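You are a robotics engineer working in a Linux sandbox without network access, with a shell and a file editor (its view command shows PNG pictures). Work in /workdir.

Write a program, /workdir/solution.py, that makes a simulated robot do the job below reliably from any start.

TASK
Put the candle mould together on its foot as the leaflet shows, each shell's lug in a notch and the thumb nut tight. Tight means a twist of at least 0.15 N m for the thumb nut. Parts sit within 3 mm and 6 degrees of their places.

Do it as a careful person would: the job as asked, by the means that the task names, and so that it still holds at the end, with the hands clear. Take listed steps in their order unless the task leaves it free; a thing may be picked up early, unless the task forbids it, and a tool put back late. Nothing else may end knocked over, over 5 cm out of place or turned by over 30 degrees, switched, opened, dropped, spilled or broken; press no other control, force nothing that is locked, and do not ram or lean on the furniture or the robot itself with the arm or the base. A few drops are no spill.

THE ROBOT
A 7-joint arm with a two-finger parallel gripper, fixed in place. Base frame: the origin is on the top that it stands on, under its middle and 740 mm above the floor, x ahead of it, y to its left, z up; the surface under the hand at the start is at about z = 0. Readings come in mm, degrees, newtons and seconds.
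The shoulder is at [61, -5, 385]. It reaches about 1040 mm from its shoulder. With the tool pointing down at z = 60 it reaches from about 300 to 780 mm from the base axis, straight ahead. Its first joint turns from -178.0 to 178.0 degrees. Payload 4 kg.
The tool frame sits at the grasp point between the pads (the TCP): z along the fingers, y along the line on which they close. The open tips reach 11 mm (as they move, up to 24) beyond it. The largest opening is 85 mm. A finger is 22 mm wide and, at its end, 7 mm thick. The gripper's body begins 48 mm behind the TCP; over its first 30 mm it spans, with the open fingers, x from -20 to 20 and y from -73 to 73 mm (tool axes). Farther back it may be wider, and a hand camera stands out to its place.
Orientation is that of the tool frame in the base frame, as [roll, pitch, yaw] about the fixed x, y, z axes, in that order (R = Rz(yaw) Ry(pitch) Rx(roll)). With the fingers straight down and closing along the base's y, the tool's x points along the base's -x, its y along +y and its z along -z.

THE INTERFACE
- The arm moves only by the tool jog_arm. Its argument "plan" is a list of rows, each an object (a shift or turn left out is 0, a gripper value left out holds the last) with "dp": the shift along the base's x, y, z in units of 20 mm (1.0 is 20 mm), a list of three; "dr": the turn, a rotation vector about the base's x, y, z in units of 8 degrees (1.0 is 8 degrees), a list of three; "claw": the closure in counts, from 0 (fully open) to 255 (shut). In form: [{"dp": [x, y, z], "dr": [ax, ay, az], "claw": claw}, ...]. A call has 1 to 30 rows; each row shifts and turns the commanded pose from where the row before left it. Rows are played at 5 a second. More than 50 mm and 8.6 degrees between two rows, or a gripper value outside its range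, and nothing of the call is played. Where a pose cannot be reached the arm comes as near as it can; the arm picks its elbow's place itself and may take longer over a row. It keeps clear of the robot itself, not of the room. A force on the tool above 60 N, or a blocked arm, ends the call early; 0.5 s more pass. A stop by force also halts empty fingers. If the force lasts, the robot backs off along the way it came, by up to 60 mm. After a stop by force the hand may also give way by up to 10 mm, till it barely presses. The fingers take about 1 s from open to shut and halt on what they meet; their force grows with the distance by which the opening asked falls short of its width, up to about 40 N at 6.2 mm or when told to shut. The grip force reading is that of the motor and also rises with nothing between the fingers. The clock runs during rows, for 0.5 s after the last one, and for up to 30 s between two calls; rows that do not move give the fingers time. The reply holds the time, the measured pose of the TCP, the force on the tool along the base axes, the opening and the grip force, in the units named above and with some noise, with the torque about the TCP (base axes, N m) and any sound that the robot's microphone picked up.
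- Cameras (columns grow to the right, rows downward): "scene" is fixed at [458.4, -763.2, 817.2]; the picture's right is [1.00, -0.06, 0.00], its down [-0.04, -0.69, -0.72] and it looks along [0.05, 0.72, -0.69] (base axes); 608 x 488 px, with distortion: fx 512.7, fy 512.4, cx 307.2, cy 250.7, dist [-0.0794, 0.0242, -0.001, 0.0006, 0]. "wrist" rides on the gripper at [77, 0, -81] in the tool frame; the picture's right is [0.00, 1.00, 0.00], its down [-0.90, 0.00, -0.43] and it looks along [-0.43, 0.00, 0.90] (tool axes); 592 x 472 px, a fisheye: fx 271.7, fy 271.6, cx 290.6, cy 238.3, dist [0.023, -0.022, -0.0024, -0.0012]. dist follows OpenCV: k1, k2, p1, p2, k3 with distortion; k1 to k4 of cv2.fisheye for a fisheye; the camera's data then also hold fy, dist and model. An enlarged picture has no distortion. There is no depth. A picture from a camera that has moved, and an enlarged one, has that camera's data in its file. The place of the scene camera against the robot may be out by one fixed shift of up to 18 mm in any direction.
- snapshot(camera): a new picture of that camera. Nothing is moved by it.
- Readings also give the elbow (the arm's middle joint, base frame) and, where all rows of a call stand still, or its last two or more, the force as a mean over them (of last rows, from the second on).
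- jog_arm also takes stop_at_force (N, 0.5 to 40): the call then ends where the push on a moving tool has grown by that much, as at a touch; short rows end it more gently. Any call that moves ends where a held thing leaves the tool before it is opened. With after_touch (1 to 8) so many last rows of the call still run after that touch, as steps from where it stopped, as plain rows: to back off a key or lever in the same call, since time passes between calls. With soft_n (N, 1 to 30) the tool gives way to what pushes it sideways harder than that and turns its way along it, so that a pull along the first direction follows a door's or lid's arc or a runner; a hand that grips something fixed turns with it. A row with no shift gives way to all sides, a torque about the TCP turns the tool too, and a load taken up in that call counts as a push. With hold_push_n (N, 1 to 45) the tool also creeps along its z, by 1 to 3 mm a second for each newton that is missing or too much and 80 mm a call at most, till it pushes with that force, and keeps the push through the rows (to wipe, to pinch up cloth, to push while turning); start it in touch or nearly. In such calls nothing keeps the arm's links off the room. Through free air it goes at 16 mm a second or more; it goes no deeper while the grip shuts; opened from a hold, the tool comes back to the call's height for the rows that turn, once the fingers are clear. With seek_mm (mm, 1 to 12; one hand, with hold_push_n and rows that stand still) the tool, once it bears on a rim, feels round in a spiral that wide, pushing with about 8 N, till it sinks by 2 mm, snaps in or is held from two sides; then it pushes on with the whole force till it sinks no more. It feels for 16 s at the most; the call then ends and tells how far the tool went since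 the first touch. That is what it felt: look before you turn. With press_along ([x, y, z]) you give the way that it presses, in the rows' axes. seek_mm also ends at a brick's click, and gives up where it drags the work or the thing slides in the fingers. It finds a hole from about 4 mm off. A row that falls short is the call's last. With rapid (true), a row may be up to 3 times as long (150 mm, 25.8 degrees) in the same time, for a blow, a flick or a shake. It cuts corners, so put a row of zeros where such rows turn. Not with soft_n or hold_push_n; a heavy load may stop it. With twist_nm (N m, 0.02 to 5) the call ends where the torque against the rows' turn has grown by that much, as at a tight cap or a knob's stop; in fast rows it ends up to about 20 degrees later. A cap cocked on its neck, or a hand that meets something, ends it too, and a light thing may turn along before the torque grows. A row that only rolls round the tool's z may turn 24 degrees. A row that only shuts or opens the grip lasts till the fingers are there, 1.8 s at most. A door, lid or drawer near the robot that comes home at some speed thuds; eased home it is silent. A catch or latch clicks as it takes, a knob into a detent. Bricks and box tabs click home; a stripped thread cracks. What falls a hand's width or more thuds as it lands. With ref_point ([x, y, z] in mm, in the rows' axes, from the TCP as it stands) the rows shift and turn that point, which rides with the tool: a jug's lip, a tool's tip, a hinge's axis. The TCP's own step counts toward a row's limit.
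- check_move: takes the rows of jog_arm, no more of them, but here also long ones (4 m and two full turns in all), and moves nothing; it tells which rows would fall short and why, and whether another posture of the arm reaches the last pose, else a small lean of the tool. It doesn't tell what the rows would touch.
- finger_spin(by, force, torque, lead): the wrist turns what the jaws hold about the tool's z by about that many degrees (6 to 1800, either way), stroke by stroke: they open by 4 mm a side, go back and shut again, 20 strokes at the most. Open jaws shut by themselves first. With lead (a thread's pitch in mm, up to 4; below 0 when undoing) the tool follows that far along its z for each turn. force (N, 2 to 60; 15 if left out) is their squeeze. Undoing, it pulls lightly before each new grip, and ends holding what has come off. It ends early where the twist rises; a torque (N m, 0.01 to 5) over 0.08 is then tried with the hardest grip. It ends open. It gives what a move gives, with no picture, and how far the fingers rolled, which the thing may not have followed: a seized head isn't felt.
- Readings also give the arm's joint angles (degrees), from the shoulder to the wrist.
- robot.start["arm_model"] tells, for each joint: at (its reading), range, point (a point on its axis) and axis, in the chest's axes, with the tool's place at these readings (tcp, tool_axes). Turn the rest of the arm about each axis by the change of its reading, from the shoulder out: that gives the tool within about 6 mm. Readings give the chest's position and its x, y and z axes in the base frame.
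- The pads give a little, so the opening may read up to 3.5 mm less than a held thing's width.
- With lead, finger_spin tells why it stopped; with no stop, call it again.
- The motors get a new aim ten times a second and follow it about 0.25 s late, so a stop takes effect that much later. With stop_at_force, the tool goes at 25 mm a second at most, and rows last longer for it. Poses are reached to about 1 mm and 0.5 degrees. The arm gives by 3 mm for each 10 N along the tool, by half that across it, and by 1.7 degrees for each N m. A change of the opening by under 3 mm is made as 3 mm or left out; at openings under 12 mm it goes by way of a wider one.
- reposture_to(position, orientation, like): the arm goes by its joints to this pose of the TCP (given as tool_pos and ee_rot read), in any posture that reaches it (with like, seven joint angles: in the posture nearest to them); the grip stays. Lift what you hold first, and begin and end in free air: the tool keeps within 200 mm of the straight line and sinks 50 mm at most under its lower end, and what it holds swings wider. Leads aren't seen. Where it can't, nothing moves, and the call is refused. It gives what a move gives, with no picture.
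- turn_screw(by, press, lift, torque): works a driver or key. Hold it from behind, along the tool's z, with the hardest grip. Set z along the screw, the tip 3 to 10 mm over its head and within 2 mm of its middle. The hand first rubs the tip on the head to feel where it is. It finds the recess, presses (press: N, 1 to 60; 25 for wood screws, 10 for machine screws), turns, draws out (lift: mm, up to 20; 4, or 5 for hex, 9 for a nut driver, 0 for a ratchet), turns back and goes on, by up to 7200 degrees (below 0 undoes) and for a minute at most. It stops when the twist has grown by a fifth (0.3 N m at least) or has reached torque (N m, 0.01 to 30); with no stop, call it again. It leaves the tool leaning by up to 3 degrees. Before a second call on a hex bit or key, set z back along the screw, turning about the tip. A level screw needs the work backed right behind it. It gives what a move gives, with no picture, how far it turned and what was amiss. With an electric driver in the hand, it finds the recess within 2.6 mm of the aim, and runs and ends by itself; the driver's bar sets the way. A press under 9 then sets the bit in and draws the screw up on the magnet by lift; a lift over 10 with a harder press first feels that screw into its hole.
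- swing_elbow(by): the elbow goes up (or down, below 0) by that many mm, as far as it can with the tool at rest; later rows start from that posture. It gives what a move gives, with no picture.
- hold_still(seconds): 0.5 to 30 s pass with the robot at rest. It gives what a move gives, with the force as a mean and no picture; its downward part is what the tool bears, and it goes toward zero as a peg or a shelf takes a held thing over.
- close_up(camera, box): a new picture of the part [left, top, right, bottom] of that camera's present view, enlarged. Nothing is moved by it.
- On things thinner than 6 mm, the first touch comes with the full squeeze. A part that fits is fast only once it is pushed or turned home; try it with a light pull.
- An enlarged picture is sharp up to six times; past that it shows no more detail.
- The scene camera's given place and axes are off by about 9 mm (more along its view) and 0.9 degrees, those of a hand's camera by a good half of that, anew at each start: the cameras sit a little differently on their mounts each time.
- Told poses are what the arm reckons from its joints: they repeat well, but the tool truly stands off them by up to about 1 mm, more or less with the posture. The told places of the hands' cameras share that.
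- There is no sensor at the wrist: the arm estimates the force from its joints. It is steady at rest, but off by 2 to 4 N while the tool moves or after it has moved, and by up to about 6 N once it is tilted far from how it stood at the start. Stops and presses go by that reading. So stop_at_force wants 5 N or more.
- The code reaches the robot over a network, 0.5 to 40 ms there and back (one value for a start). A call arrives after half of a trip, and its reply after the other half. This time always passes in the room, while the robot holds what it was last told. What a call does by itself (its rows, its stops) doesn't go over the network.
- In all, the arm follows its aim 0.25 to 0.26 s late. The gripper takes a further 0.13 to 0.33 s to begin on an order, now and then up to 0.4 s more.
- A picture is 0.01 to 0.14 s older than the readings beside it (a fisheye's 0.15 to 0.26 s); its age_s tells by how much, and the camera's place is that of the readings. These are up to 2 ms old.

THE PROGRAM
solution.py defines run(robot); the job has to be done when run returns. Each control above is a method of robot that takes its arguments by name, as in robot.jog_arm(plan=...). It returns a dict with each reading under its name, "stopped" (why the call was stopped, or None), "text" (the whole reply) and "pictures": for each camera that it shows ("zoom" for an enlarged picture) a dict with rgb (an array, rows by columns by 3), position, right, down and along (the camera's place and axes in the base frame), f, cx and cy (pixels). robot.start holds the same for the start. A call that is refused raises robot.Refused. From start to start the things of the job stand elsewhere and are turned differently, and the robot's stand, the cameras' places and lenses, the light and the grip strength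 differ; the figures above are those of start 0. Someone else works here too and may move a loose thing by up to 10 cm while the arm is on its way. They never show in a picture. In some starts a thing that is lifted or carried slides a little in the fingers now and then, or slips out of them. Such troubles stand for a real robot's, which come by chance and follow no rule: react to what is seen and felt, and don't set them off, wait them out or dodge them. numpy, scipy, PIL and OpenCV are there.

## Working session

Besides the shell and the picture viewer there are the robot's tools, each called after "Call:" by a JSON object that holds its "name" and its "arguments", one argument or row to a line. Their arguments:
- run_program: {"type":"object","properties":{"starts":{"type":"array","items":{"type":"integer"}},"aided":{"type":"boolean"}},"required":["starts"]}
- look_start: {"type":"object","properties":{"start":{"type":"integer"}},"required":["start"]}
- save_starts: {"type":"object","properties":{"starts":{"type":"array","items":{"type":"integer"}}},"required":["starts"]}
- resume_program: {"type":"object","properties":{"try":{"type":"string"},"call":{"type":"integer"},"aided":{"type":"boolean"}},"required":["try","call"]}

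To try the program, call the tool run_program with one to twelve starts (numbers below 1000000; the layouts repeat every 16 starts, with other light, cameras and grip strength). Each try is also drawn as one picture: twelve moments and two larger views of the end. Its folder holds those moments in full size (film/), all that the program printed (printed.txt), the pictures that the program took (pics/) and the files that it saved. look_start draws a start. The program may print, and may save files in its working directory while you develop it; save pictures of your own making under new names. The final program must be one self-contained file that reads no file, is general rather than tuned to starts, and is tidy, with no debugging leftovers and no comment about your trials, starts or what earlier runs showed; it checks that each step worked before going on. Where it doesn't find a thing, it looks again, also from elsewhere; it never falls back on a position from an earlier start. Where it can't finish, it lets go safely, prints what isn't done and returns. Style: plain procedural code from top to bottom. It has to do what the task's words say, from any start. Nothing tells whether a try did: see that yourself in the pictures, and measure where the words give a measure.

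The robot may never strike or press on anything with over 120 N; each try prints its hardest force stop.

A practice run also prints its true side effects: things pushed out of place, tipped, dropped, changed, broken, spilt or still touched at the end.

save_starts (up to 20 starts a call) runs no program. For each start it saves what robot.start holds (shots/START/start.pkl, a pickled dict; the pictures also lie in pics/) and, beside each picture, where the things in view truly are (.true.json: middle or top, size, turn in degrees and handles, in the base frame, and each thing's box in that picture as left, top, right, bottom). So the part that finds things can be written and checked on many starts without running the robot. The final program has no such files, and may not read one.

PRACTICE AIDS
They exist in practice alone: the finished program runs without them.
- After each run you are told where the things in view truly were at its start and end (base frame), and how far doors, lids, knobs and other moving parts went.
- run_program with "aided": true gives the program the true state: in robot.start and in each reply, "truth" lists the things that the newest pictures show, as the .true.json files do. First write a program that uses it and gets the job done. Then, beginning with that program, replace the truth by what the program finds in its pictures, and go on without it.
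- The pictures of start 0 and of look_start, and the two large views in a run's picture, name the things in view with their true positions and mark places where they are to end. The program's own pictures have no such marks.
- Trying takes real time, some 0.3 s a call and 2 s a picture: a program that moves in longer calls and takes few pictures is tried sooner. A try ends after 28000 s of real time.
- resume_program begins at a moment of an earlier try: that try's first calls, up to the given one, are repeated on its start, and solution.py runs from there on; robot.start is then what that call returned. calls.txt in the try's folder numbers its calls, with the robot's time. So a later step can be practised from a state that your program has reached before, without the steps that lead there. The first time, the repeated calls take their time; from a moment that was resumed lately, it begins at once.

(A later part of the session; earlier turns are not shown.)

```bash
cd /workdir; cat src/m_work.py
```

```text
# ---------------------------------------------------------------- taking and holding

def forget(name, pose):
    """Notes that a part is no longer where it was thought to be."""
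    STATE["places"].pop(name, None)
    STATE["lost"][name] = pose
    STATE["held"] = None


def hand_for(part):
    """The hand's pose that puts the held part in that pose."""
    return part @ inverse(STATE["held"][1])


def held_pose():
    return hand_pose() @ STATE["held"][1]


def still_held():
    """Whether the part is still between the fingers; if it has gone, the hand opens and gets clear."""
    if STATE["held"] and STATE["reading"].get("stopped"):
        call("hold_still", seconds=1.0)
    if STATE["held"] and (opening() < STATE["grasp"]["shut"] + 2.5 or STATE["reading"]["grasp_force"] < 5):
        print(f"The {STATE['held'][0]} has left the fingers.")
        trace("LOST", opening(), STATE["reading"]["grasp_force"], held_pose()[:3, 3])
        forget(STATE["held"][0], held_pose())
        set_opening(STATE["grasp"]["open"])
        get_clear()
    return STATE["held"] is not None


def look_in_hand():
    """Measures anew how the held part sits in the fingers; tells whether it could be made out."""
    if not still_held():
        return False
    name, place = STATE["held"]
    shape = SHAPES[name]
    squash = np.diag([1, min((opening() + 0.6) / PARTS[name]["width"], 1) if name == "plug" else 1, 1, 1])
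    views = zoom_on(corners(name, held_pose()), 8)
    for view in views:
        view["blockers"].pop()
    hand = hand_pose()
    axes, slack = hand[:3, :3], (3, 0.7, 3, 0.7, 4, 2)
    pose, score = refine(shape, hand @ place @ squash, views, slack, 2.0, axes=axes, finest=0.2)
    if score < 0.55:
        swung = [hand @ shift(z=12) @ rot_y(angle) @ shift(z=-12) @ place @ squash for angle in range(-40, 41, 10)]
        starts = [fit for start in swung for fit in best_shifts(shape, start, views, 14, axes=axes[:, ::2], count=2)]
        starts.sort(key=lambda fit: -fit[1])
        fits = [refine(shape, start, views, slack, 2.0, axes=axes, finest=0.2) for start, _ in starts[:5]]
        trace("  wide", score, [f[1] for f in fits])
        pose, score = best_of([(pose, score)] + [(other, share - 0.05) for other, share in fits])
    change = inverse(hand) @ pose @ inverse(squash)
    trace("in hand", name, score, carry(change, shape["middle"]) - carry(place, shape["middle"]), turn_between(place, change), "w", opening(), STATE["reading"]["grasp_force"])
    if score > 0.3:
        STATE["held"] = name, change
    return score > 0.3


def check_place(name, views):
    """Refits a part near its noted pose; tells whether the newest view shows it there."""
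    shape, pose = SHAPES[name], STATE["places"][name]
    blockers = blockers_for(name, pose[:3, 3])
    sway = 0.1 if lean(pose) < 2 else 2.0
    fits = [refine(shape, pose, views, (2, 2, 1, sway, sway, 3), 1.5, blockers)]
    if fits[0][1] < 0.5:
        fits.append(best_fit(shape, [pose], views, (2, 2, 1, sway, sway, 3), 8, blockers, 0.25))
    pose = best_of(fits)[0]
    score = refine(shape, pose, views[-1:], (0.3, 0.3, 0.3, 0.1, 0.1, 0.3), 0.5, blockers)[1]
    trace("part", name, [f[1] for f in fits], score, pose[:3, 3] - STATE["places"][name][:3, 3], pose[:3, 3], heading(pose[:3, 0]))
    if score > 0.3:
        STATE["places"][name] = pose
    return score > 0.3


def withdraw(hand, stops):
    """Takes the hand out along the stops of a way, from as high as it stands."""
    for stop in stops:
        for _ in range(2):
            if hand[2, 3] + stop[2] < hand_pose()[2, 3] + 2 or move_to(shift(*stop) @ hand, 80):
                break
            still_held()


def feel_to(target, speed, force=9.0):
    """A guarded move that gives up at a lasting touch; gives how far short of the target it ends."""
    for _ in range(4):
        start = hand_pose()[:3, 3]
        if move_to(target, speed, stop_at_force=force) or np.linalg.norm(hand_pose()[:3, 3] - start) < 2.0:
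            break
        if STATE["held"] and not still_held():
            break
    trace("  feel", hand_pose()[:3, 3] - target[:3, 3], STATE["reading"]["wrist_force"], STATE["reading"].get("stopped"))
    return float(np.linalg.norm(hand_pose()[:3, 3] - target[:3, 3]))


def push_down(target, most):
    """Pushes down to a pose in short steps, with that force at the most; gives how far short of it the hand ends."""
    rest = call("hold_still", seconds=0.6)["wrist_force"][2]
    start, asked = hand_pose()[:3, 3], np.zeros(3)
    for _ in range(45):
        short, force = hand_pose()[2, 3] - target[2, 3], STATE["reading"]["wrist_force"][2] - rest
        trace("    push", short, force, opening())
        if short < 0.3 or force > most:
            break
        step = shift(z=short - min(1.5, short + 0.3)) @ target
        asked += step[:3, 3] - hand_pose()[:3, 3]
        if not move_to(step):
            return short
    move_to(shift(*hand_pose()[:3, 3] - start - asked) @ hand_pose(), 20)
    return short


def grip(name, plan):
    """Closes the fingers on a part after a last look at it; tells whether it is between them."""
    grasp, way = plan["grasp"], plan["pick"]
    STATE["places"][name], STATE["grasp"] = way["part"], grasp
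    set_opening(grasp["open"])
    if not travel(way["joints"], obstacles()):
        return False
    views, there = [], True
    for stop in way["stops"][:1:-1]:
        there = there and move_to(shift(*stop) @ STATE["places"][name] @ grasp["tool"], 70)
        views += zoom_on(corners(name, STATE["places"][name]), 10) if there else []
        there = there and check_place(name, views)
    hand = STATE["places"][name] @ grasp["tool"]
    if there and move_to(shift(*way["stops"][2]) @ hand, 25) and feel_to(hand, 20) < 3:
        place = inverse(hand_pose()) @ STATE["places"][name]
        set_opening(grasp["shut"])
        trace("gripped", opening(), STATE["reading"]["grasp_force"], STATE["reading"]["wrist_force"])
        if grasp["shut"] + 5 < opening() < grasp["width"] + 2.5:
            STATE["held"] = name, place
            return True
        set_opening(grasp["open"])
    print(f"The {name} is not where it was seen.")
    withdraw(hand, way["stops"][2:])
    get_clear()
    forget(name, STATE["places"][name])
    return False


def release(pose):
    """Opens the fingers on the held part and notes that it lies in that pose."""
    set_opening(STATE["grasp"]["open"])
    STATE["places"][STATE["held"][0]], STATE["held"] = pose, None


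def as_held():
    """The grasp as the part now sits in the fingers, with some slack for the errors of measuring that."""
    return dict(STATE["grasp"], tool=inverse(STATE["held"][1]), slack=1.2)


def nearest_ways(ways):
    return sorted(ways, key=lambda way: way["cost"] + distance(way["joints"], joints_now()))[:3]


def set_down(way):
    """Carries the held part along a way to the table and lets it go there."""
    name = STATE["held"][0]
    if travel(way["joints"], obstacles()):
        look_in_hand()
        hand = hand_for(way["part"]) if still_held() else None
        if hand is not None and move_to(shift(*way["stops"][2]) @ hand, 70):
            feel_to(hand, 15, 6.0)
            if still_held():
                release(way["part"])
                withdraw(hand, way["stops"][2:])
                forget(name, way["part"])


def lay_down(planned=None):
    """Lays the held part on a free spot of the table, upright if the grasp allows it."""
    if planned and still_held():
        set_down(planned)
    if still_held():
        name = STATE["held"][0]
        spots = free_spots(name)
        choices = (resting_ways(name, as_held(), rest, spots) for rest in PARTS[name]["rests"])
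        for way in nearest_ways(next(filter(None, choices), [])):
            if still_held():
                set_down(way)


def make_foot_handy(name):
    """Draws the foot by its socket to a place near by, if the work cannot be done where it stands."""
    plan = None if foot_is_handy(name) else plan_for_foot(name)
    if plan is None:
        return
    hand, stops, joints, way = plan
    trace("SLIDE FOOT", way, joints)
    before = STATE["places"]["foot"][:3, 3]
    set_opening(80)
    if travel(joints, obstacles()) and measure_foot(zoom_on_foot()):
        hand = shift(*(STATE["places"]["foot"][:3, 3] - before)[:2]) @ hand
        if move_to(shift(*stops[2]) @ hand, 50) and feel_to(hand, 20) < 3:
            set_opening(50)
            trace("socket", opening())
            if abs(opening() - 62) < 4:
                feel_to(shift(*way) @ hand, 20, 30.0)
                moved = shift(*(hand_pose() - hand)[:2, 3])
                move_foot(moved @ STATE["places"]["foot"])
                hand = moved @ hand
            set_opening(80)
        withdraw(hand, stops[2:])
    if not measure_foot(zoom_on_foot()):
        find_foot_again()


# ---------------------------------------------------------------- fitting

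def line_up(name, way):
    """Holds the part over its seat after looking at the foot and into the hand; gives the seat, or None."""
    on_foot = inverse(STATE["places"]["foot"]) @ way["part"]
    if not (travel(way["joints"], obstacles()) and still_held()):
        return None
    views = zoom_on_foot()
    move_to(shift(*way["stops"][-2] - way["stops"][-1]) @ hand_pose(), 100)
    if not still_held():
        return None
    if not measure_foot(views + zoom_on_foot()):
        print("The foot is not where it was seen.")
        find_foot_again()
        return None
    seat = STATE["places"]["foot"] @ on_foot
    move_to(hand_for(shift(*way["stops"][2]) @ seat), 80)
    return seat if look_in_hand() else None


def path_down(name):
    """Legs from over the rod down to a part's seat: shift along its x, height over the seat, and speed."""
    entry = PARTS[name]["entry"] - PARTS[name]["seat"]
    if "shell" in name:
        return [(4, entry, 25), (1.5, entry - 3, 20), (0.3, 17, 20), (0.1, 0, 10)]
    end = {"plug": 18.0, "thumb nut": 6.0}.get(name, 0.0)
    middle = [(0, entry - 15, 10), (0, end + 16, 25)] if entry - end > 35 else []
    return [(0, entry, 25), (0, entry - 3, 20)] + middle + [(0, end, 4 if name == "thumb nut" else 10)]


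def lower(name, seat, error):
    """Lowers the held part to its seat, off by a small error; tells whether it got there.

    The second shell is let go early, in the socket's mouth, where the pads come down on the first one.
    """
    legs = path_down(name)
    for k, (out, height, speed) in enumerate(legs):
        target = hand_for(seat @ shift(out + error[0], error[1], height))
        short = feel_to(target, speed, 6.0 if name == "thumb nut" else 9.0)
        if not still_held() or short > (4.0 if k + 1 < len(legs) else 13.5 if name == "second shell" else 2.5):
            return False
        if k == 0 and height + PARTS[name]["seat"] < ROD_TIP and not look_in_hand():
            return False
        if k == 1:
            settle_at(target, 20)
    return True


def press_plug(seat, tilt):
    """Pushes the held plug into the socket, and then home with the finger tips on either side of the rod."""
    push_down(hand_for(seat @ shift(z=7.5)), 38.0)
    release(seat)
    home = seat @ grasp_pose(SHAPES["plug"]["high"][2] + pad_drop(tilt), tilt, 18)
    move_to(shift(z=20) @ home, 40)
    set_opening(16)
    for _ in range(3):
        feel_to(shift(z=2) @ home, 10)
        short = push_down(shift(z=-3) @ home, 48.0) - 3
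        trace("pressed", short)
        move_to(shift(z=20) @ home, 40)
        if short < 2.0:
            break
    set_opening(40)


def fit(name, plan):
    """Brings the held part to its seat and lets it go there; it stays in the fingers if it does not go in."""
    for error in (0, 0), (0, 0), (0, 0), (0.7, 0), (-0.7, 0), (0, 0.7), (0, -0.7):
        if not look_in_hand():
            return
        slide = inverse(plan["grasp"]["tool"]) @ as_held()["tool"]
        ways = nearest_ways(fitting_ways(name, as_held()))
        if not ways and np.linalg.norm(slide[:3, 3]) < 3 and lean(slide) < 5 and from_rod(plan["drop"]["part"]) < 5:
            ways = [plan["drop"]]
        if not ways:
            return
        seat = line_up(name, ways[0])
        if seat is None:
            continue
        hand = hand_for(seat)
        if lower(name, seat, error):
            if name == "plug":
                press_plug(seat, plan["grasp"]["tilt"])
            else:
                release(seat)
            withdraw(hand, ways[0]["stops"][1:3] * [0, 0, 1])
            return
        withdraw(hand, ways[0]["stops"][1:3])


def nearest_seat(name, pose):
    """The part's seat that takes the least turning from that pose."""
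    if "shell" in name or name == "wick bar":
        return min(seat_poses(name), key=lambda seat: np.linalg.norm(turn_between(seat, pose)))
    return shift(*seat_poses(name)[0, :3, 3]) @ rot_z(heading(pose[:3, 0]))


def nearly_home(name):
    error = inverse(nearest_seat(name, STATE["places"][name])) @ STATE["places"][name]
    return np.hypot(*error[:2, 3]) < 6 and error[2, 3] < 13 and lean(error) < 15


def ease_home(name, plan):
    """Guides a part that has been gripped nearly in its seat the rest of the way."""
    seat = nearest_seat(name, held_pose())
    if name == "plug":
        press_plug(seat, plan["grasp"]["tilt"])
    else:
        feel_to(hand_for(seat @ shift(z=path_down(name)[-1][1])), 8, 12.0)
        if still_held():
            release(seat)
    get_clear()


def look_at_seat(name, seat):
    """Looks from the side at a part that is meant to be in its seat; gives its pose, or None if it is not near."""
    shape, views = SHAPES[name], []
    point = carry(seat, shape["middle"])
    sides = heading(seat[:3, 0]) + np.arange(-60, 61, 20) if "shell" in name else np.arange(0, 360, 20)
    blockers = [(SHAPES[other], STATE["places"][other]) for other in ["foot"] + STATE["fitted"] if other != name]
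    for _ in range(2):
        if (go_to_look(point, (210, 260), (30, 40) if name == "plug" else (50, 62), sides, 15.0, views)
                or go_to_look(point, (280, 340), (25, 35, 45), sides, 12.0, views)):
            views += zoom_on(np.vstack([corners(name, seat), corners(name, shift(z=15) @ seat)]), 14)
        pose, score = best_of(refine(shape, shift(z=rise) @ seat, views, (1, 1, 3, 2, 2, 3), 2.0, blockers, finest=0.3)
                              for rise in (0, 3, 6, 10, 15))
        trace("CHECK", name, score, (inverse(seat) @ pose)[:3, 3], "lean", lean(pose), "yaw", heading((inverse(seat) @ pose)[:3, 0]))
        if score > 0.45 and sits_right(name, seat, pose):
            return pose
    if score < 0.5:
        starts = [shift(z=rise) @ seat @ turn for rise in range(0, int(ROD_TIP - PARTS[name]["seat"]), 7)
                  for turn in (np.eye(4), rot_x(15), rot_x(-15), rot_y(15), rot_y(-15))]
        starts += [seat @ rot_z(turn) for turn in range(-84, 90, 8) if name == "wick bar"]
        pose, score = best_of([(pose, score), best_fit(shape, starts, views, (3, 3, 4, 8, 8, 8), 6, blockers)])
        trace("CHECK wide", name, score, (inverse(seat) @ pose)[:3, 3], "lean", lean(pose))
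    return pose if score > 0.42 else None


def sits_right(name, seat, pose):
    error = inverse(seat) @ pose
    turned = abs(heading(error[:3, 0])) if "shell" in name or name == "wick bar" else 0
    return np.hypot(*error[:2, 3]) < 3.5 and abs(error[2, 3]) < 2.8 and lean(error) < 4 and turned < 4


def check_seat(name, last):
    """Tells whether a part that has left the fingers over the foot sits right; notes where it is."""
    seat = nearest_seat(name, last) @ shift(z=NUT_TRAVEL * (name == "thumb nut"))
    pose = look_at_seat(name, seat)
    if pose is None:
        forget(name, last)
    elif sits_right(name, seat, pose):
        STATE["places"][name] = seat
        STATE["fitted"].append(name)
    else:
        STATE["places"][name] = pose
    return name in STATE["fitted"]


def assemble(name):
    """Takes a part to its seat, by way of the table where one grasp does not do; tells whether it sits there."""
    for _ in range(12):
        if still_held() or not find_missing(name):
            return False
        make_foot_handy(name)
        if name == "first shell" and "second shell" in STATE["places"] and not nearly_home(name):
            order_shells()
        STATE["tag"] = name
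        moved, plan = name, next_plan(name)
        if plan is None:
            moved, plan = plan_for_room(name)
        if plan is None:
            forget(name, STATE["places"][name])
            continue
        trace("plan", moved, plan["rest"], plan["cost"], plan["grasp"]["tilt"], plan["grasp"]["width"], plan["pick"]["joints"], plan["drop"]["joints"])
        if not grip(moved, plan):
            continue
        if moved == name and nearly_home(name):
            ease_home(name, plan)
        else:
            withdraw(hand_pose(), plan["pick"]["stops"][2:])
            if plan["rest"] is None:
                fit(name, plan)
            lay_down(None if plan["rest"] is None else plan["drop"])
        last = STATE["places"].get(name, STATE["lost"].get(name))
        STATE["tag"] = "check " + name
        if not still_held() and moved == name and from_rod(last) < 50 and check_seat(name, last):
            return True
    return False


# ---------------------------------------------------------------- tightening the nut

def over_nut():
    """Brings the open fingers round the nut, with the wrist free to turn; tells whether that worked."""
    name = "thumb nut"
    grasp = grasps(name)[0]
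    set_opening(grasp["open"])
    ways = picking_ways(name, twins(name, shift(z=1.5) @ STATE["places"][name]), grasp)
    ways.sort(key=lambda way: way["cost"] + abs(way["joints"][6]) / 60 + distance(way["joints"], joints_now()) / 2)
    for way in ways[:3]:
        if travel(way["joints"], obstacles()):
            move_to(shift(z=25) @ way["part"] @ grasp["tool"], 60)
            nut = shift(z=-1.5) @ way["part"]
            pose, score = refine(SHAPES[name], nut, zoom_on(corners(name, nut), 10), (2, 2, 0.1, 0.1, 0.1, 0.1), 1.5,
                                 blockers_for(name, nut[:3, 3]))
            trace("nut from above", score, pose[:3, 3] - nut[:3, 3], joints_now())
            return score > 0.3 and feel_to(shift(*(pose - nut)[:2, 3] / 2) @ way["part"] @ grasp["tool"], 15) < 1.5
    return False


def spin_nut(by, torque):
    """Turns the nut; gives how far the fingers rolled and whether the twist rose to that torque."""
    reply = call("finger_spin", by=by, force=15, torque=torque, lead=np.copysign(PITCH, by))
    trace([l for l in reply.get("text", "").split("\n") if l.split(":")[0] in ("tool_pos", "ee_rot", "mean force", "joint angles", "fingers rolled", "strokes", "sound")])
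    return abs(reply.get("fingers rolled", 0.0)), "torque asked" in (reply["stopped"] or "")


def run_down():
    """Screws the nut on until it stands fast against a new try, then nips it up; tells whether it stood fast."""
    total = 0.0
    for _ in range(12):
        rolled, held_back = spin_nut(1800, 0.2)
        total += rolled
        if held_back and rolled < 25:
            spin_nut(30, 0.3)
            return True
        if total > 3600:
            break
    return False


def gap_under_nut():
    """Looks from the side at the nut and the wick bar; gives the gap between them, or None if they are not seen."""
    places, views = STATE["places"], []
    marks = np.vstack([corners(name, places[name]) for name in ("wick bar", "thumb nut")])
    sides = heading(places["wick bar"][:3, 0]) + np.r_[40:141:20, 220:321:20]
    for _ in range(2):
        if go_to_look(marks.mean(0), (200, 250, 300), (55, 65, 75), sides, 15.0, views):
            views += zoom_on(marks, 8)
        blockers = blockers_for("wick bar", places["foot"][:3, 3])
        bar, bar_score = refine(SHAPES["wick bar"], places["wick bar"], views, (2, 2, 2, 1, 1, 6), 2.5,
                                blockers, finest=0.3)
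        blockers = blockers_for("thumb nut", places["foot"][:3, 3])
        nut, score = best_of(refine(SHAPES["thumb nut"], bar @ shift(z=9 + rise), views, (0.3, 0.3, 3, 1, 1, 1), 1.5,
                                    blockers, finest=0.3) for rise in (0, 2.5, 5, 7.5))
        gap = (inverse(bar) @ nut)[2, 3] - 9
        trace("GAP", bar_score, score, gap, (inverse(places["wick bar"]) @ bar)[:3, 3], heading((inverse(places["wick bar"]) @ bar)[:3, 0]))
        if min(bar_score, score) > 0.42:
            places["thumb nut"] = places["wick bar"] @ shift(z=9 + gap)
            return gap
    return None


def tighten():
    """Screws the nut down on the wick bar; tells whether it is tight there."""
    name, fast = "thumb nut", False
    for _ in range(4):
        if over_nut():
            if fast:
                spin_nut(-180, 0.5)
            fast = run_down()
        set_opening(50)
        get_clear()
        gap = gap_under_nut()
        if gap is None and find_foot_again():
            gap = gap_under_nut()
        if gap is None and not fast:
            STATE["fitted"].remove(name)
            forget(name, STATE["places"][name])
            if not assemble(name):
                return False
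        elif fast and (gap is None or gap < 1.5):
            return gap is not None
    return False


# ---------------------------------------------------------------- the job

def let_go():
    """Leaves whatever is still held on the table and takes the hand clear."""
    lay_down()
    if still_held():
        feel_to(shift(z=-held_pose()[2, 3]) @ hand_pose(), 25, 6.0)
        if still_held():
            release(held_pose())
    get_clear()


def run(robot):
    STATE.clear()
    STATE.update(robot=robot, reading=robot.start, lens=robot.start["pictures"]["wrist"], mount=MOUNT,
                 bias=np.zeros(6), balance=np.ones(3), slopes=[], level=0.0, top=None, clutter=[],
                 places={}, lost={}, absent=set(), fitted=[], held=None, grasp=None)
    read_arm(robot.start)
    if not learn_scene():
        print("Not done: the mould's foot was not found, so nothing is fitted.")
        return
    tight = all(assemble(name) for name in PARTS) and tighten()
    let_go()
    for name in PARTS:
        if name not in STATE["fitted"]:
            print(f"Not done: the {name} is not fitted.")
    print("The mould is together and its nut is tight." if tight else "Not done: the thumb nut is not known to be tight.")
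```

```bash
cd /workdir; cat src/a_geom.py src/c_parts.py src/e_arm.py src/g_motion.py
```

```text
"""Assembles the candle mould: plug, two shells, two bands, collar, wick bar, thumb nut.

All parts are found by matching their known shapes to the edges in the hand camera's
pictures. Lengths are in mm, angles in degrees, poses are 4 x 4 matrices in the base frame.
"""
import cv2
import numpy as np
from numpy.linalg import inv as inverse
from scipy import ndimage
from scipy.optimize import least_squares
from scipy.spatial.transform import Rotation

STATE = {}


# ---------------------------------------------------------------- poses

def shift(x=0.0, y=0.0, z=0.0):
    pose = np.eye(4)
    pose[:3, 3] = x, y, z
    return pose


def spin(vector):
    pose = np.eye(4)
    pose[:3, :3] = cv2.Rodrigues(np.radians(np.asarray(vector, float)))[0]
    return pose


def rot_x(angle):
    return spin([angle, 0, 0])


def rot_y(angle):
    return spin([0, angle, 0])


def rot_z(angle):
    return spin([0, 0, angle])


def carry(pose, points):
    return np.asarray(points, float) @ pose[:3, :3].T + pose[:3, 3]


def shifted(poses, offsets):
    poses = poses.copy()
    poses[..., :3, 3] += offsets
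    return poses


def unit(vectors):
    vectors = np.asarray(vectors, float)
    return vectors / (np.linalg.norm(vectors, axis=-1, keepdims=True) + 1e-12)


def turn_between(start, end):
    """Rotation vector, in base axes, that takes the one pose's axes to the other's."""
    return Rotation.from_matrix(end[:3, :3] @ start[:3, :3].T).as_rotvec(degrees=True)


def nudged(pose, step, pivot):
    """The pose shifted by step[:3] and turned by step[3:] about a point."""
    return shift(*(pivot + step[:3])) @ spin(step[3:]) @ shift(*-pivot) @ pose


def heading(vector):
    return float(np.degrees(np.arctan2(vector[1], vector[0])))


def lean(pose):
    return float(np.degrees(np.arccos(np.clip(pose[2, 2], -1, 1))))


def wrapped(angle, period=360.0):
    return (angle + period / 2) % period - period / 2



# ---------------------------------------------------------------- the mould's parts

def band_shape(bore, outer):
    return make_shape([(bore + 0.6, 0), (outer, 0), (outer, 14), (bore + 0.6, 14), (bore, 13.2), (bore, 0.8)],
                      mute=(4, 5))


def bar_shape():
    angle = np.arange(0, 2 * np.pi, 0.35)
    radial = np.c_[np.cos(angle), np.sin(angle), 0 * angle]
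    hole = [(3.18 * radial + [0, 0, height], np.cross([0, 0, 1], radial), [0, 0, way]) for height, way in ((9, 1), (0, -1))]
    return make_shape(boxes=[((-36, -9, 0), (36, 9, 9))], extra=hole)


ROD_TIP, SOCKET_TOP, NUT_TRAVEL, PITCH = 162.0, 30.6, 5.0, 0.8
SHELL = make_shape([(19.95, 0), (22.95, 0), (22.95, 34.8), (29.45, 34.8), (29.45, 38.9), (25.9, 38.9), (25.9, 74.2),
                    (25.4, 74.9), (22.95, 74.9), (22.95, 108), (21.9, 109.8), (19.95, 109.8)],
                   half=True, boxes=[((21, -2.8, 0), (30, 2.8, 20))])
SHAPES = {
    "foot": make_shape([(0, 12.6), (31, 12.6), (31, 13.6), (31, SOCKET_TOP), (25, SOCKET_TOP), (23.5, 29.1),
                        (23.5, 13.6), (2.5, 13.6), (2.5, 141.5), (2.5, 160.5), (1.5, ROD_TIP), (0, ROD_TIP)],
                       slot=0.171, mute=(1,), boxes=[((-57, -57, 0), (57, 57, 12.2))]),
    "plug": make_shape([(2.9, 0), (23, 0), (23, 2.55), (19.4, 2.55), (19.4, 24.1), (17, 26.65), (2.9, 26.65)]),
    "first shell": SHELL,
    "second shell": SHELL,
    "blue band": band_shape(26.6, 30.2),
    "yellow band": band_shape(23.6, 28.0),
    "collar": make_shape([(23.5, 0), (27.85, 0), (29.5, 21.25), (25.95, 21.25), (19.9, 9.25), (19.9, 7.25),
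                          (23.5, 7.25)]),
    "wick bar": bar_shape(),
    "thumb nut": make_shape([(2.5, 0), (7.1, 0), (7.1, 5), (13.37, 5), (13.37, 15), (3.17, 15), (2.5, 14)],
                            spacing=1.0),
}
TRAY_RIMS = [((-105, 96, 0), (105, 100, 9)), ((-105, -100, 0), (105, -96, 9)),
             ((101, -100, 0), (105, 100, 9)), ((-105, -100, 0), (-101, 100, 9))]
TRAY = make_shape(boxes=TRAY_RIMS + [((-103, -98, 0), (103, 98, 5))], spacing=5.0)

# In the leaflet's order. seat is the height of the part's underside over the foot's where it ends, entry where it
# is lined up. The pads close on its width and stay above grip. rests lists the angles from upright at which it
# can lie on the table, and hull the (radius, bottom, top) of cylinders that hold it.
HALF_TUBE = {"seat": 16.2, "entry": 46.0, "width": 45.9, "grip": 88.0, "rests": (0, 95.4, -90),
             "hull": [(30, 0, 39), (26, 39, 75), (23, 75, 110)]}
PARTS = {
    "plug": {"seat": 13.6, "entry": 168.0, "width": 38.8, "grip": 11.0, "rests": (0, 99.5, 180),
             "hull": [(23, 0, 3), (19.5, 3, 27)]},
    "first shell": HALF_TUBE,
    "second shell": dict(HALF_TUBE, grip=95.0),
    "blue band": {"seat": 55.1, "entry": 134.0, "width": 60.4, "grip": 2.5, "rests": (0, 90), "hull": [(30.2, 0, 14)]},
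    "yellow band": {"seat": 91.1, "entry": 134.0, "width": 56.0, "grip": 2.5, "rests": (0, 90), "hull": [(28, 0, 14)]},
    "collar": {"seat": 118.8, "entry": 134.0, "width": 59.0, "grip": 4.0, "rests": (0, 85.6, 180),
               "hull": [(29.5, 0, 21.3)]},
    "wick bar": {"seat": 140.0, "entry": 168.0, "width": 18.0, "grip": 2.2, "rests": (0, 90), "hull": []},
    "thumb nut": {"seat": 149.0, "entry": 168.0, "width": 26.7, "grip": 4.5, "rests": (0, 90, 180),
                  "hull": [(13.4, 0, 15)]},
}

# ---------------------------------------------------------------- the arm's kinematics

UPPER_ARM, FOREARM, WRIST_TO_TCP = 420.8, 314.4, 309.4
DOWN = np.diag([-1.0, 1.0, -1.0, 1.0])


def batch_spin(axis, angles):
    cross = np.cross(np.eye(3), axis)
    angles = np.radians(angles)[:, None, None]
    return np.eye(3) + np.sin(angles) * cross + (1 - np.cos(angles)) * (cross @ cross)


def forward(joints):
    """Tool poses, joint places and joint axes for rows of joint angles."""
    arm = STATE["arm"]
    joints = np.atleast_2d(joints)
    turn, origin = np.eye(3)[None], arm["chest"][None]
    places, axes = [], []
    for k in range(7):
        place = origin + turn @ arm["point"][k]
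        places.append(np.broadcast_to(place, (len(joints), 3)))
        turn = turn @ batch_spin(arm["axis"][k], joints[:, k] - arm["at"][k])
        axes.append(turn @ arm["axis"][k])
        origin = place - turn @ arm["point"][k]
    poses = np.tile(np.eye(4), (len(joints), 1, 1))
    poses[:, :3, :3] = turn @ arm["tool_axes"].T
    poses[:, :3, 3] = origin + turn @ arm["tcp"]
    return poses, np.stack(places, 1), np.stack(axes, 1)


def read_arm(start):
    arm = {key: np.array(value, float) for key, value in start["arm_model"].items()}
    arm["axis"] = unit(arm["axis"])
    arm["tool_axes"] = Rotation.from_matrix(arm["tool_axes"]).as_matrix()
    arm["chest"] = np.array(start["chest position"], float)
    STATE["arm"] = arm
    poses, places, _ = forward(np.zeros(7))
    arm["shoulder"] = np.r_[places[0, 0, :2], places[0, 1, 2]]
    arm["rest"] = poses[0, :3, :3]


def follow(joints, targets, rounds=3):
    """Joint angles near the given ones that reach the targets with joint 3 kept; NaN where none do."""
    joints = np.array(joints, float)
    moving = [0, 1, 3, 4, 5, 6]
    for step in range(rounds + 1):
        poses, places, axes = forward(joints)
        twist = np.cross(poses[:, :3, :3], targets[:, :3, :3], axis=1).sum(2) / 2
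        miss = np.c_[targets[:, :3, 3] - poses[:, :3, 3], 300 * twist]
        if step < rounds:
            rates = np.concatenate([np.cross(axes, poses[:, None, :3, 3] - places), 300 * axes], 2)[:, moving]
            change = np.linalg.solve(rates @ rates.transpose(0, 2, 1) + 25 * np.eye(6), rates @ miss[..., None])
            joints[:, moving] += np.clip(np.degrees(change[..., 0]), -25, 25)
    joints[np.linalg.norm(miss, axis=1) > 1.0] = np.nan
    return joints


def joint_room(joints):
    """Degrees left to the nearest end of a joint's range; negative where out of reach."""
    limits = STATE["arm"]["range"] + np.array([[0, 0]] * 3 + [[8, -1]] + [[0, 0]] * 3)
    return np.nan_to_num(np.minimum(joints - limits[:, 0], limits[:, 1] - joints).min(-1), nan=-99.0)


def postures(targets, swings=(0, -35, 35, -70, 70)):
    """All elbow-up postures for each target: the target's index and the joint angles."""
    arm = STATE["arm"]
    index, swing, flip = (a.ravel() for a in np.meshgrid(np.arange(len(targets)), swings, (1, -1), indexing="ij"))
    goal = targets[index]
    wrist = goal[:, :3, 3] - WRIST_TO_TCP * goal[:, :3, 2] - arm["shoulder"]
    cosine = ((wrist ** 2).sum(1) - UPPER_ARM ** 2 - FOREARM ** 2) / (2 * UPPER_ARM * FOREARM)
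    elbow = np.arccos(np.clip(cosine, -0.9, 0.995))
    out, up = FOREARM * np.sin(elbow), UPPER_ARM + FOREARM * np.cos(elbow)
    ahead, aside = out * np.cos(np.radians(swing)), -out * np.sin(np.radians(swing))
    lift = np.arccos(np.clip(wrist[:, 2] / np.hypot(ahead, up), -1, 1)) - np.arctan2(ahead, up)
    base = np.arctan2(wrist[:, 1], wrist[:, 0]) - np.arctan2(aside, ahead * np.cos(lift) + up * np.sin(lift))
    joints = np.c_[np.degrees(base), np.degrees(lift), swing, np.degrees(elbow), np.zeros((len(index), 3))]
    left = arm["rest"] @ forward(joints)[0][:, :3, :3].transpose(0, 2, 1) @ goal[:, :3, :3] @ arm["rest"].T
    joints[:, 4] = -np.degrees(np.arctan2(flip * left[:, 1, 2], flip * left[:, 0, 2]))
    joints[:, 5] = flip * np.degrees(np.arccos(np.clip(left[:, 2, 2], -1, 1)))
    joints[:, 6] = -np.degrees(np.arctan2(flip * left[:, 2, 1], -flip * left[:, 2, 0]))
    joints = wrapped(joints)
    near = joint_room(joints) > -6
    joints = follow(joints[near], goal[near])
    good = joint_room(joints) > 0
    return index[near][good], joints[good]


# ---------------------------------------------------------------- moving

def call(name, **arguments):
    """Runs a control of the robot and keeps its readings; a refused call counts as stopped."""
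    try:
        reply = getattr(STATE["robot"], name)(**arguments)
    except STATE["robot"].Refused as refusal:
        return {"stopped": str(refusal), "refused": True, "pictures": {}}
    if "tool_pos" in reply:
        STATE["reading"] = reply
    return reply


def told_pose():
    pose = shift(*STATE["reading"]["tool_pos"])
    pose[:3, :3] = Rotation.from_euler("xyz", STATE["reading"]["ee_rot"], degrees=True).as_matrix()
    return pose


def hand_pose():
    """The tool's pose, brought into line with the pose that the last picture was given."""
    told = told_pose()
    return nudged(told, STATE["bias"], told[:3, 3])


def joints_now():
    return np.array(STATE["reading"]["joint angles"], float)


def opening():
    return float(STATE["reading"]["gripper_width"])


def rows_to(target, speed):
    here = hand_pose()
    way, turn = target[:3, 3] - here[:3, 3], turn_between(here, target)
    count = int(max(1, np.ceil(np.linalg.norm(way) * 5 / speed), np.ceil(np.linalg.norm(turn) / 5)))
    count = min(count, 27)
    return [{"dp": (way / count / 20).tolist(), "dr": (turn / count / 8).tolist()}] * count


def move_to(target, speed=100.0, **guards):
    """A straight move; tells whether it ran to its end."""
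    return not call("jog_arm", plan=rows_to(target, speed) + [{"dp": [0, 0, 0]}] * 2, **guards)["stopped"]


def settle_at(target, speed=60.0, within=0.15, **guards):
    """A straight move, repeated until the hand stands exactly at the target."""
    for _ in range(4):
        if not move_to(target, speed, **guards):
            return False
        here = hand_pose()
        if np.linalg.norm(here[:3, 3] - target[:3, 3]) < within and np.linalg.norm(turn_between(here, target)) < within:
            break
    return True


def set_opening(width):
    counts = np.interp(width, [0, 11.2, 25.3, 45.1, 65.1, 85], [255, 220, 180, 120, 60, 0])
    call("jog_arm", plan=[{"claw": int(round(counts))}, {"dp": [0, 0, 0]}])


def moving_points():
    """Points of the hand and of what it holds."""
    groups = list(hand_points(opening()))
    if STATE["held"]:
        name, place = STATE["held"]
        groups.append((carry(place, SHAPES[name]["edges"][::6, :3]), 0.0))
    return groups


def way_is_clear(stops, obstacles, margin):
    """Whether the arm may go by its joints from stop to stop; the margin fades towards both ends."""
    path = np.vstack([np.linspace(a, b, 2 + int(np.abs(b - a).max() / 1.5)) for a, b in zip(stops, stops[1:])])
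    poses = forward(path)[0]
    gaps = clearance(poses, moving_points(), obstacles, margin)
    from_ends = [np.linalg.norm(poses[:, :3, 3] - poses[k, :3, 3], axis=1) / 4 + min(gaps[k], 3) - 1 for k in (0, -1)]
    return ((gaps >= np.minimum(margin, np.minimum(*from_ends))).all()
            and arm_clearance(path, obstacles).min() > min(0, arm_clearance(path[:1], obstacles)[0]) - 5)


def raised(joints, height):
    """The posture with the tool's TCP brought up to at least that height, or as near as may be."""
    pose = forward(joints)[0]
    rise = max(height - pose[0, 2, 3], 0)
    out = joints[None]
    for _ in range(int(rise / 40) + 1):
        pose[0, 2, 3] += rise / (int(rise / 40) + 1)
        higher = follow(out, pose)
        out = higher if joint_room(higher)[0] > 0 else out - [0, 3, 0, 0, 0, 0, 0]
    return out[0]


def route_to(goal, obstacles):
    """Stops of a clear way in joint space from here to the goal posture, or None."""
    start = joints_now()
    routes = [[start, goal]]
    for height in (200, 260, 330, 420):
        out, back = raised(start, height), raised(goal, height)
        routes += [[start, out, goal], [start, back, goal], [start, out, back, goal]]
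    for lift, elbow in ((15, 95), (5, 70)):
        out, back = (np.r_[q[0], lift, q[2], elbow, q[4:]] for q in (raised(start, 300), raised(goal, 300)))
        routes.append([start, raised(start, 300), out, back, raised(goal, 300), goal])
    return next((route for route in routes if way_is_clear(route, obstacles, 25.0)), None)


def run_leg(start, end):
    """One leg by the joints, cut into pieces short enough to stay near a straight line."""
    poses = forward(np.linspace(start, end, 15))[0]
    places = poses[:, :3, 3]
    bulge = np.linalg.norm(places - np.linspace(places[0], places[-1], 15), axis=1).max()
    sag = min(places[0, 2], places[-1, 2]) - places[:, 2].min()
    span = np.abs(end - start).max()
    if span < 0.5:
        return True
    if bulge < 110 and sag < 30:
        angles = Rotation.from_matrix(poses[-1, :3, :3]).as_euler("xyz", degrees=True)
        reply = call("reposture_to", position=places[-1].tolist(), orientation=angles.tolist(), like=end.tolist())
        if "refused" not in reply or span < 25:
            return not reply["stopped"]
    return run_leg(start, (start + end) / 2) and run_leg((start + end) / 2, end)


def get_clear():
    """Takes the hand up over all the parts, backing out first where something is above it."""
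    here = hand_pose()
    rise, back = ROD_TIP + 45 - here[2, 3], -here[:3, 2] * [1, 1, 0]
    if rise > 0:
        around = [body for body in obstacles() if body["name"] not in ("table", "unknown")]
        ways = [np.array([[0, 0, 0], out * back + [0, 0, min(rise, 20)], out * back + [0, 0, rise]]) for out in (0, 60, 120)]
        paths = [np.vstack([np.linspace(*way[:2], 8), np.linspace(*way[1:], 16)]) for way in ways]
        touches = [(clearance(shifted(np.tile(here, (24, 1, 1)), path), hand_points(opening()), around) < -1).sum()
                   for path in paths]
        for stop in ways[np.argmin(touches)][1:]:
            move_to(shift(*stop) @ here, 70)


def travel(goal, obstacles):
    """Takes the arm through free air to a posture; tells whether it got there."""
    route = route_to(goal, obstacles)
    if route is None:
        trace("no route")
        return False
    if not all(run_leg(start, end) for start, end in zip(route, route[1:])):
        get_clear()
        return False
    call("hold_still", seconds=0.5)
    return True


def strain(joints):
    """Low for plain postures far from the joints' ends and from a straight wrist."""
    return (np.abs(joints[..., 2]) / 30 + np.maximum(18 - joint_room(joints), 0) / 3
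            + np.maximum(22 - np.abs(joints[..., 5]), 0) / 3)


def distance(joints, others):
    """What it costs to go from one posture to another."""
    return np.abs(joints - others).max(-1) / 90 + np.abs(joints - others).sum(-1) / 400


# ---------------------------------------------------------------- looking

MOUNT = np.array([[0, -0.9026, -0.4305, 77], [1, 0, 0, 0], [0, -0.4305, 0.9026, -82], [0, 0, 0, 1]])
MOUNT[:3, :3] = Rotation.from_matrix(MOUNT[:3, :3]).as_matrix()


def as_view(picture):
    """A picture of the hand camera with the hand's pose and the fingers that stand in the way."""
    camera = shift(*picture["position"])
    axes = np.array([picture["right"], picture["down"], picture["along"]], float).T
    camera[:3, :3] = Rotation.from_matrix(axes).as_matrix()
    hand, told = camera @ inverse(MOUNT), told_pose()
    STATE["bias"] = np.r_[hand[:3, 3] - told[:3, 3], turn_between(told, hand)]
    view = dict(picture, hand=hand, width=opening())
    view["blockers"] = finger_blockers(hand, opening())
    if STATE["held"]:
        view["blockers"].append((SHAPES[STATE["held"][0]], hand @ STATE["held"][1]))
    keep_view(view)
    return view


def finger_blockers(hand, width):
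    return [({"low": -half, "high": half, "plain": True}, hand @ place) for place, half in hand_boxes(width)[:12]]


def snapshot():
    return as_view(call("snapshot", camera="wrist")["pictures"]["wrist"])


def zoom_on(points, margin=0.0):
    """A list of one enlarged picture that takes in these points with a margin in mm; empty if they are out of view."""
    lens = STATE["lens"]
    local = carry(inverse(hand_pose() @ STATE["mount"]), np.atleast_2d(points))
    pixels = to_pixels(lens, local)
    middle = (pixels.min(0) + pixels.max(0)) / 2
    if not in_frame(lens, middle, 25):
        return []
    half = max(np.ptp(pixels, axis=0).max() / 2 + margin * lens["f"] / np.linalg.norm(local, axis=1).min(), 20)
    rows, columns = lens["rgb"].shape[:2]
    box = np.clip(np.r_[middle - half, middle + half], 0, [columns, rows] * 2)
    return [as_view(picture) for picture in call("close_up", camera="wrist", box=[int(v) for v in box])["pictures"].values()]


def eye_poses(point, distances, slants, azimuths, aims=(0,)):
    """Hand poses whose camera looks at the point from those sides; aim turns the view off the point."""
    poses = [shift(*point) @ rot_z(azimuth) @ rot_y(slant) @ shift(z=distance) @ rot_z(90) @ rot_x(180 + aim)
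             @ rot_z(180) @ inverse(STATE["mount"])
             for distance in distances for slant in slants for azimuth in azimuths for aim in aims]
    return np.array(poses)


def hindrance(point, eyes, earlier):
    """For each eye, what speaks against it: known things in the way, or the side of an earlier view."""
    marks = point + np.array([[0, 0, 0], [20, 0, 0], [-20, 0, 0], [0, 20, 0], [0, -20, 0]])
    rays = marks + (eyes[:, None] - marks) * np.linspace(0.1, 0.8, 12)[:, None, None, None]
    blocked = np.any([gap_to(body, rays) < -body["margin"] / 3 for body in obstacles() if body["name"] != "unknown"], (0, 1))
    same = [unit(eyes - point) @ unit(camera_of(view)[:3, 3] - point) > 0.85 for view in earlier]
    return 12 * blocked.mean(1) + 8 * np.sum(same, 0)


def go_to_look(point, ranges, slants, azimuths, gap, earlier=None, wide=False):
    """Takes the camera to the handiest of these places that is free; tells whether there was one.

    For a wide look, or past a held part, the point is kept high in the picture, away from the fingers.
    """
    around = obstacles()
    hands = eye_poses(point, ranges, slants, azimuths, (20, 28) if wide or STATE["held"] else (0, 10, 20, -10, -20))
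    hands = hands[clearance(hands, moving_points(), around, gap) >= gap]
    index, joints = postures(hands) if len(hands) else ([], [])
    if not len(index):
        return False
    cost = strain(joints) + distance(joints, joints_now()) + 99 * (arm_clearance(joints, around) < 0)
    if earlier is not None:
        eyes = (hands @ STATE["mount"])[:, :3, 3]
        cost += (hindrance(point, eyes, earlier) - 4 * unit(eyes - point)[:, 2])[index]
    return any(travel(joints[k], around) for k in np.argsort(cost)[:5] if cost[k] < 90)


def closer_view(point, size, earlier=()):
    """An enlarged picture of all within that size of a point, from another side than the earlier views."""
    camera = hand_pose() @ STATE["mount"]
    way, local = camera[:3, 3] - point, carry(inverse(camera), point)
    handy = (200 < np.linalg.norm(way) < 380 and unit(way)[2] > 0.75 and local[2] > 0
             and (np.abs(local[:2] / local[2] - [0, -0.15]) < [0.65, 0.55] - size / local[2]).all()
             and hindrance(point, camera[None, :3, 3], earlier)[0] == 0)
    if (handy and not STATE["held"]) or go_to_look(point, (270, 330), (15, 28, 42), np.arange(0, 360, 30), 12.0, earlier):
        return zoom_on(point, size)
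    return []
```

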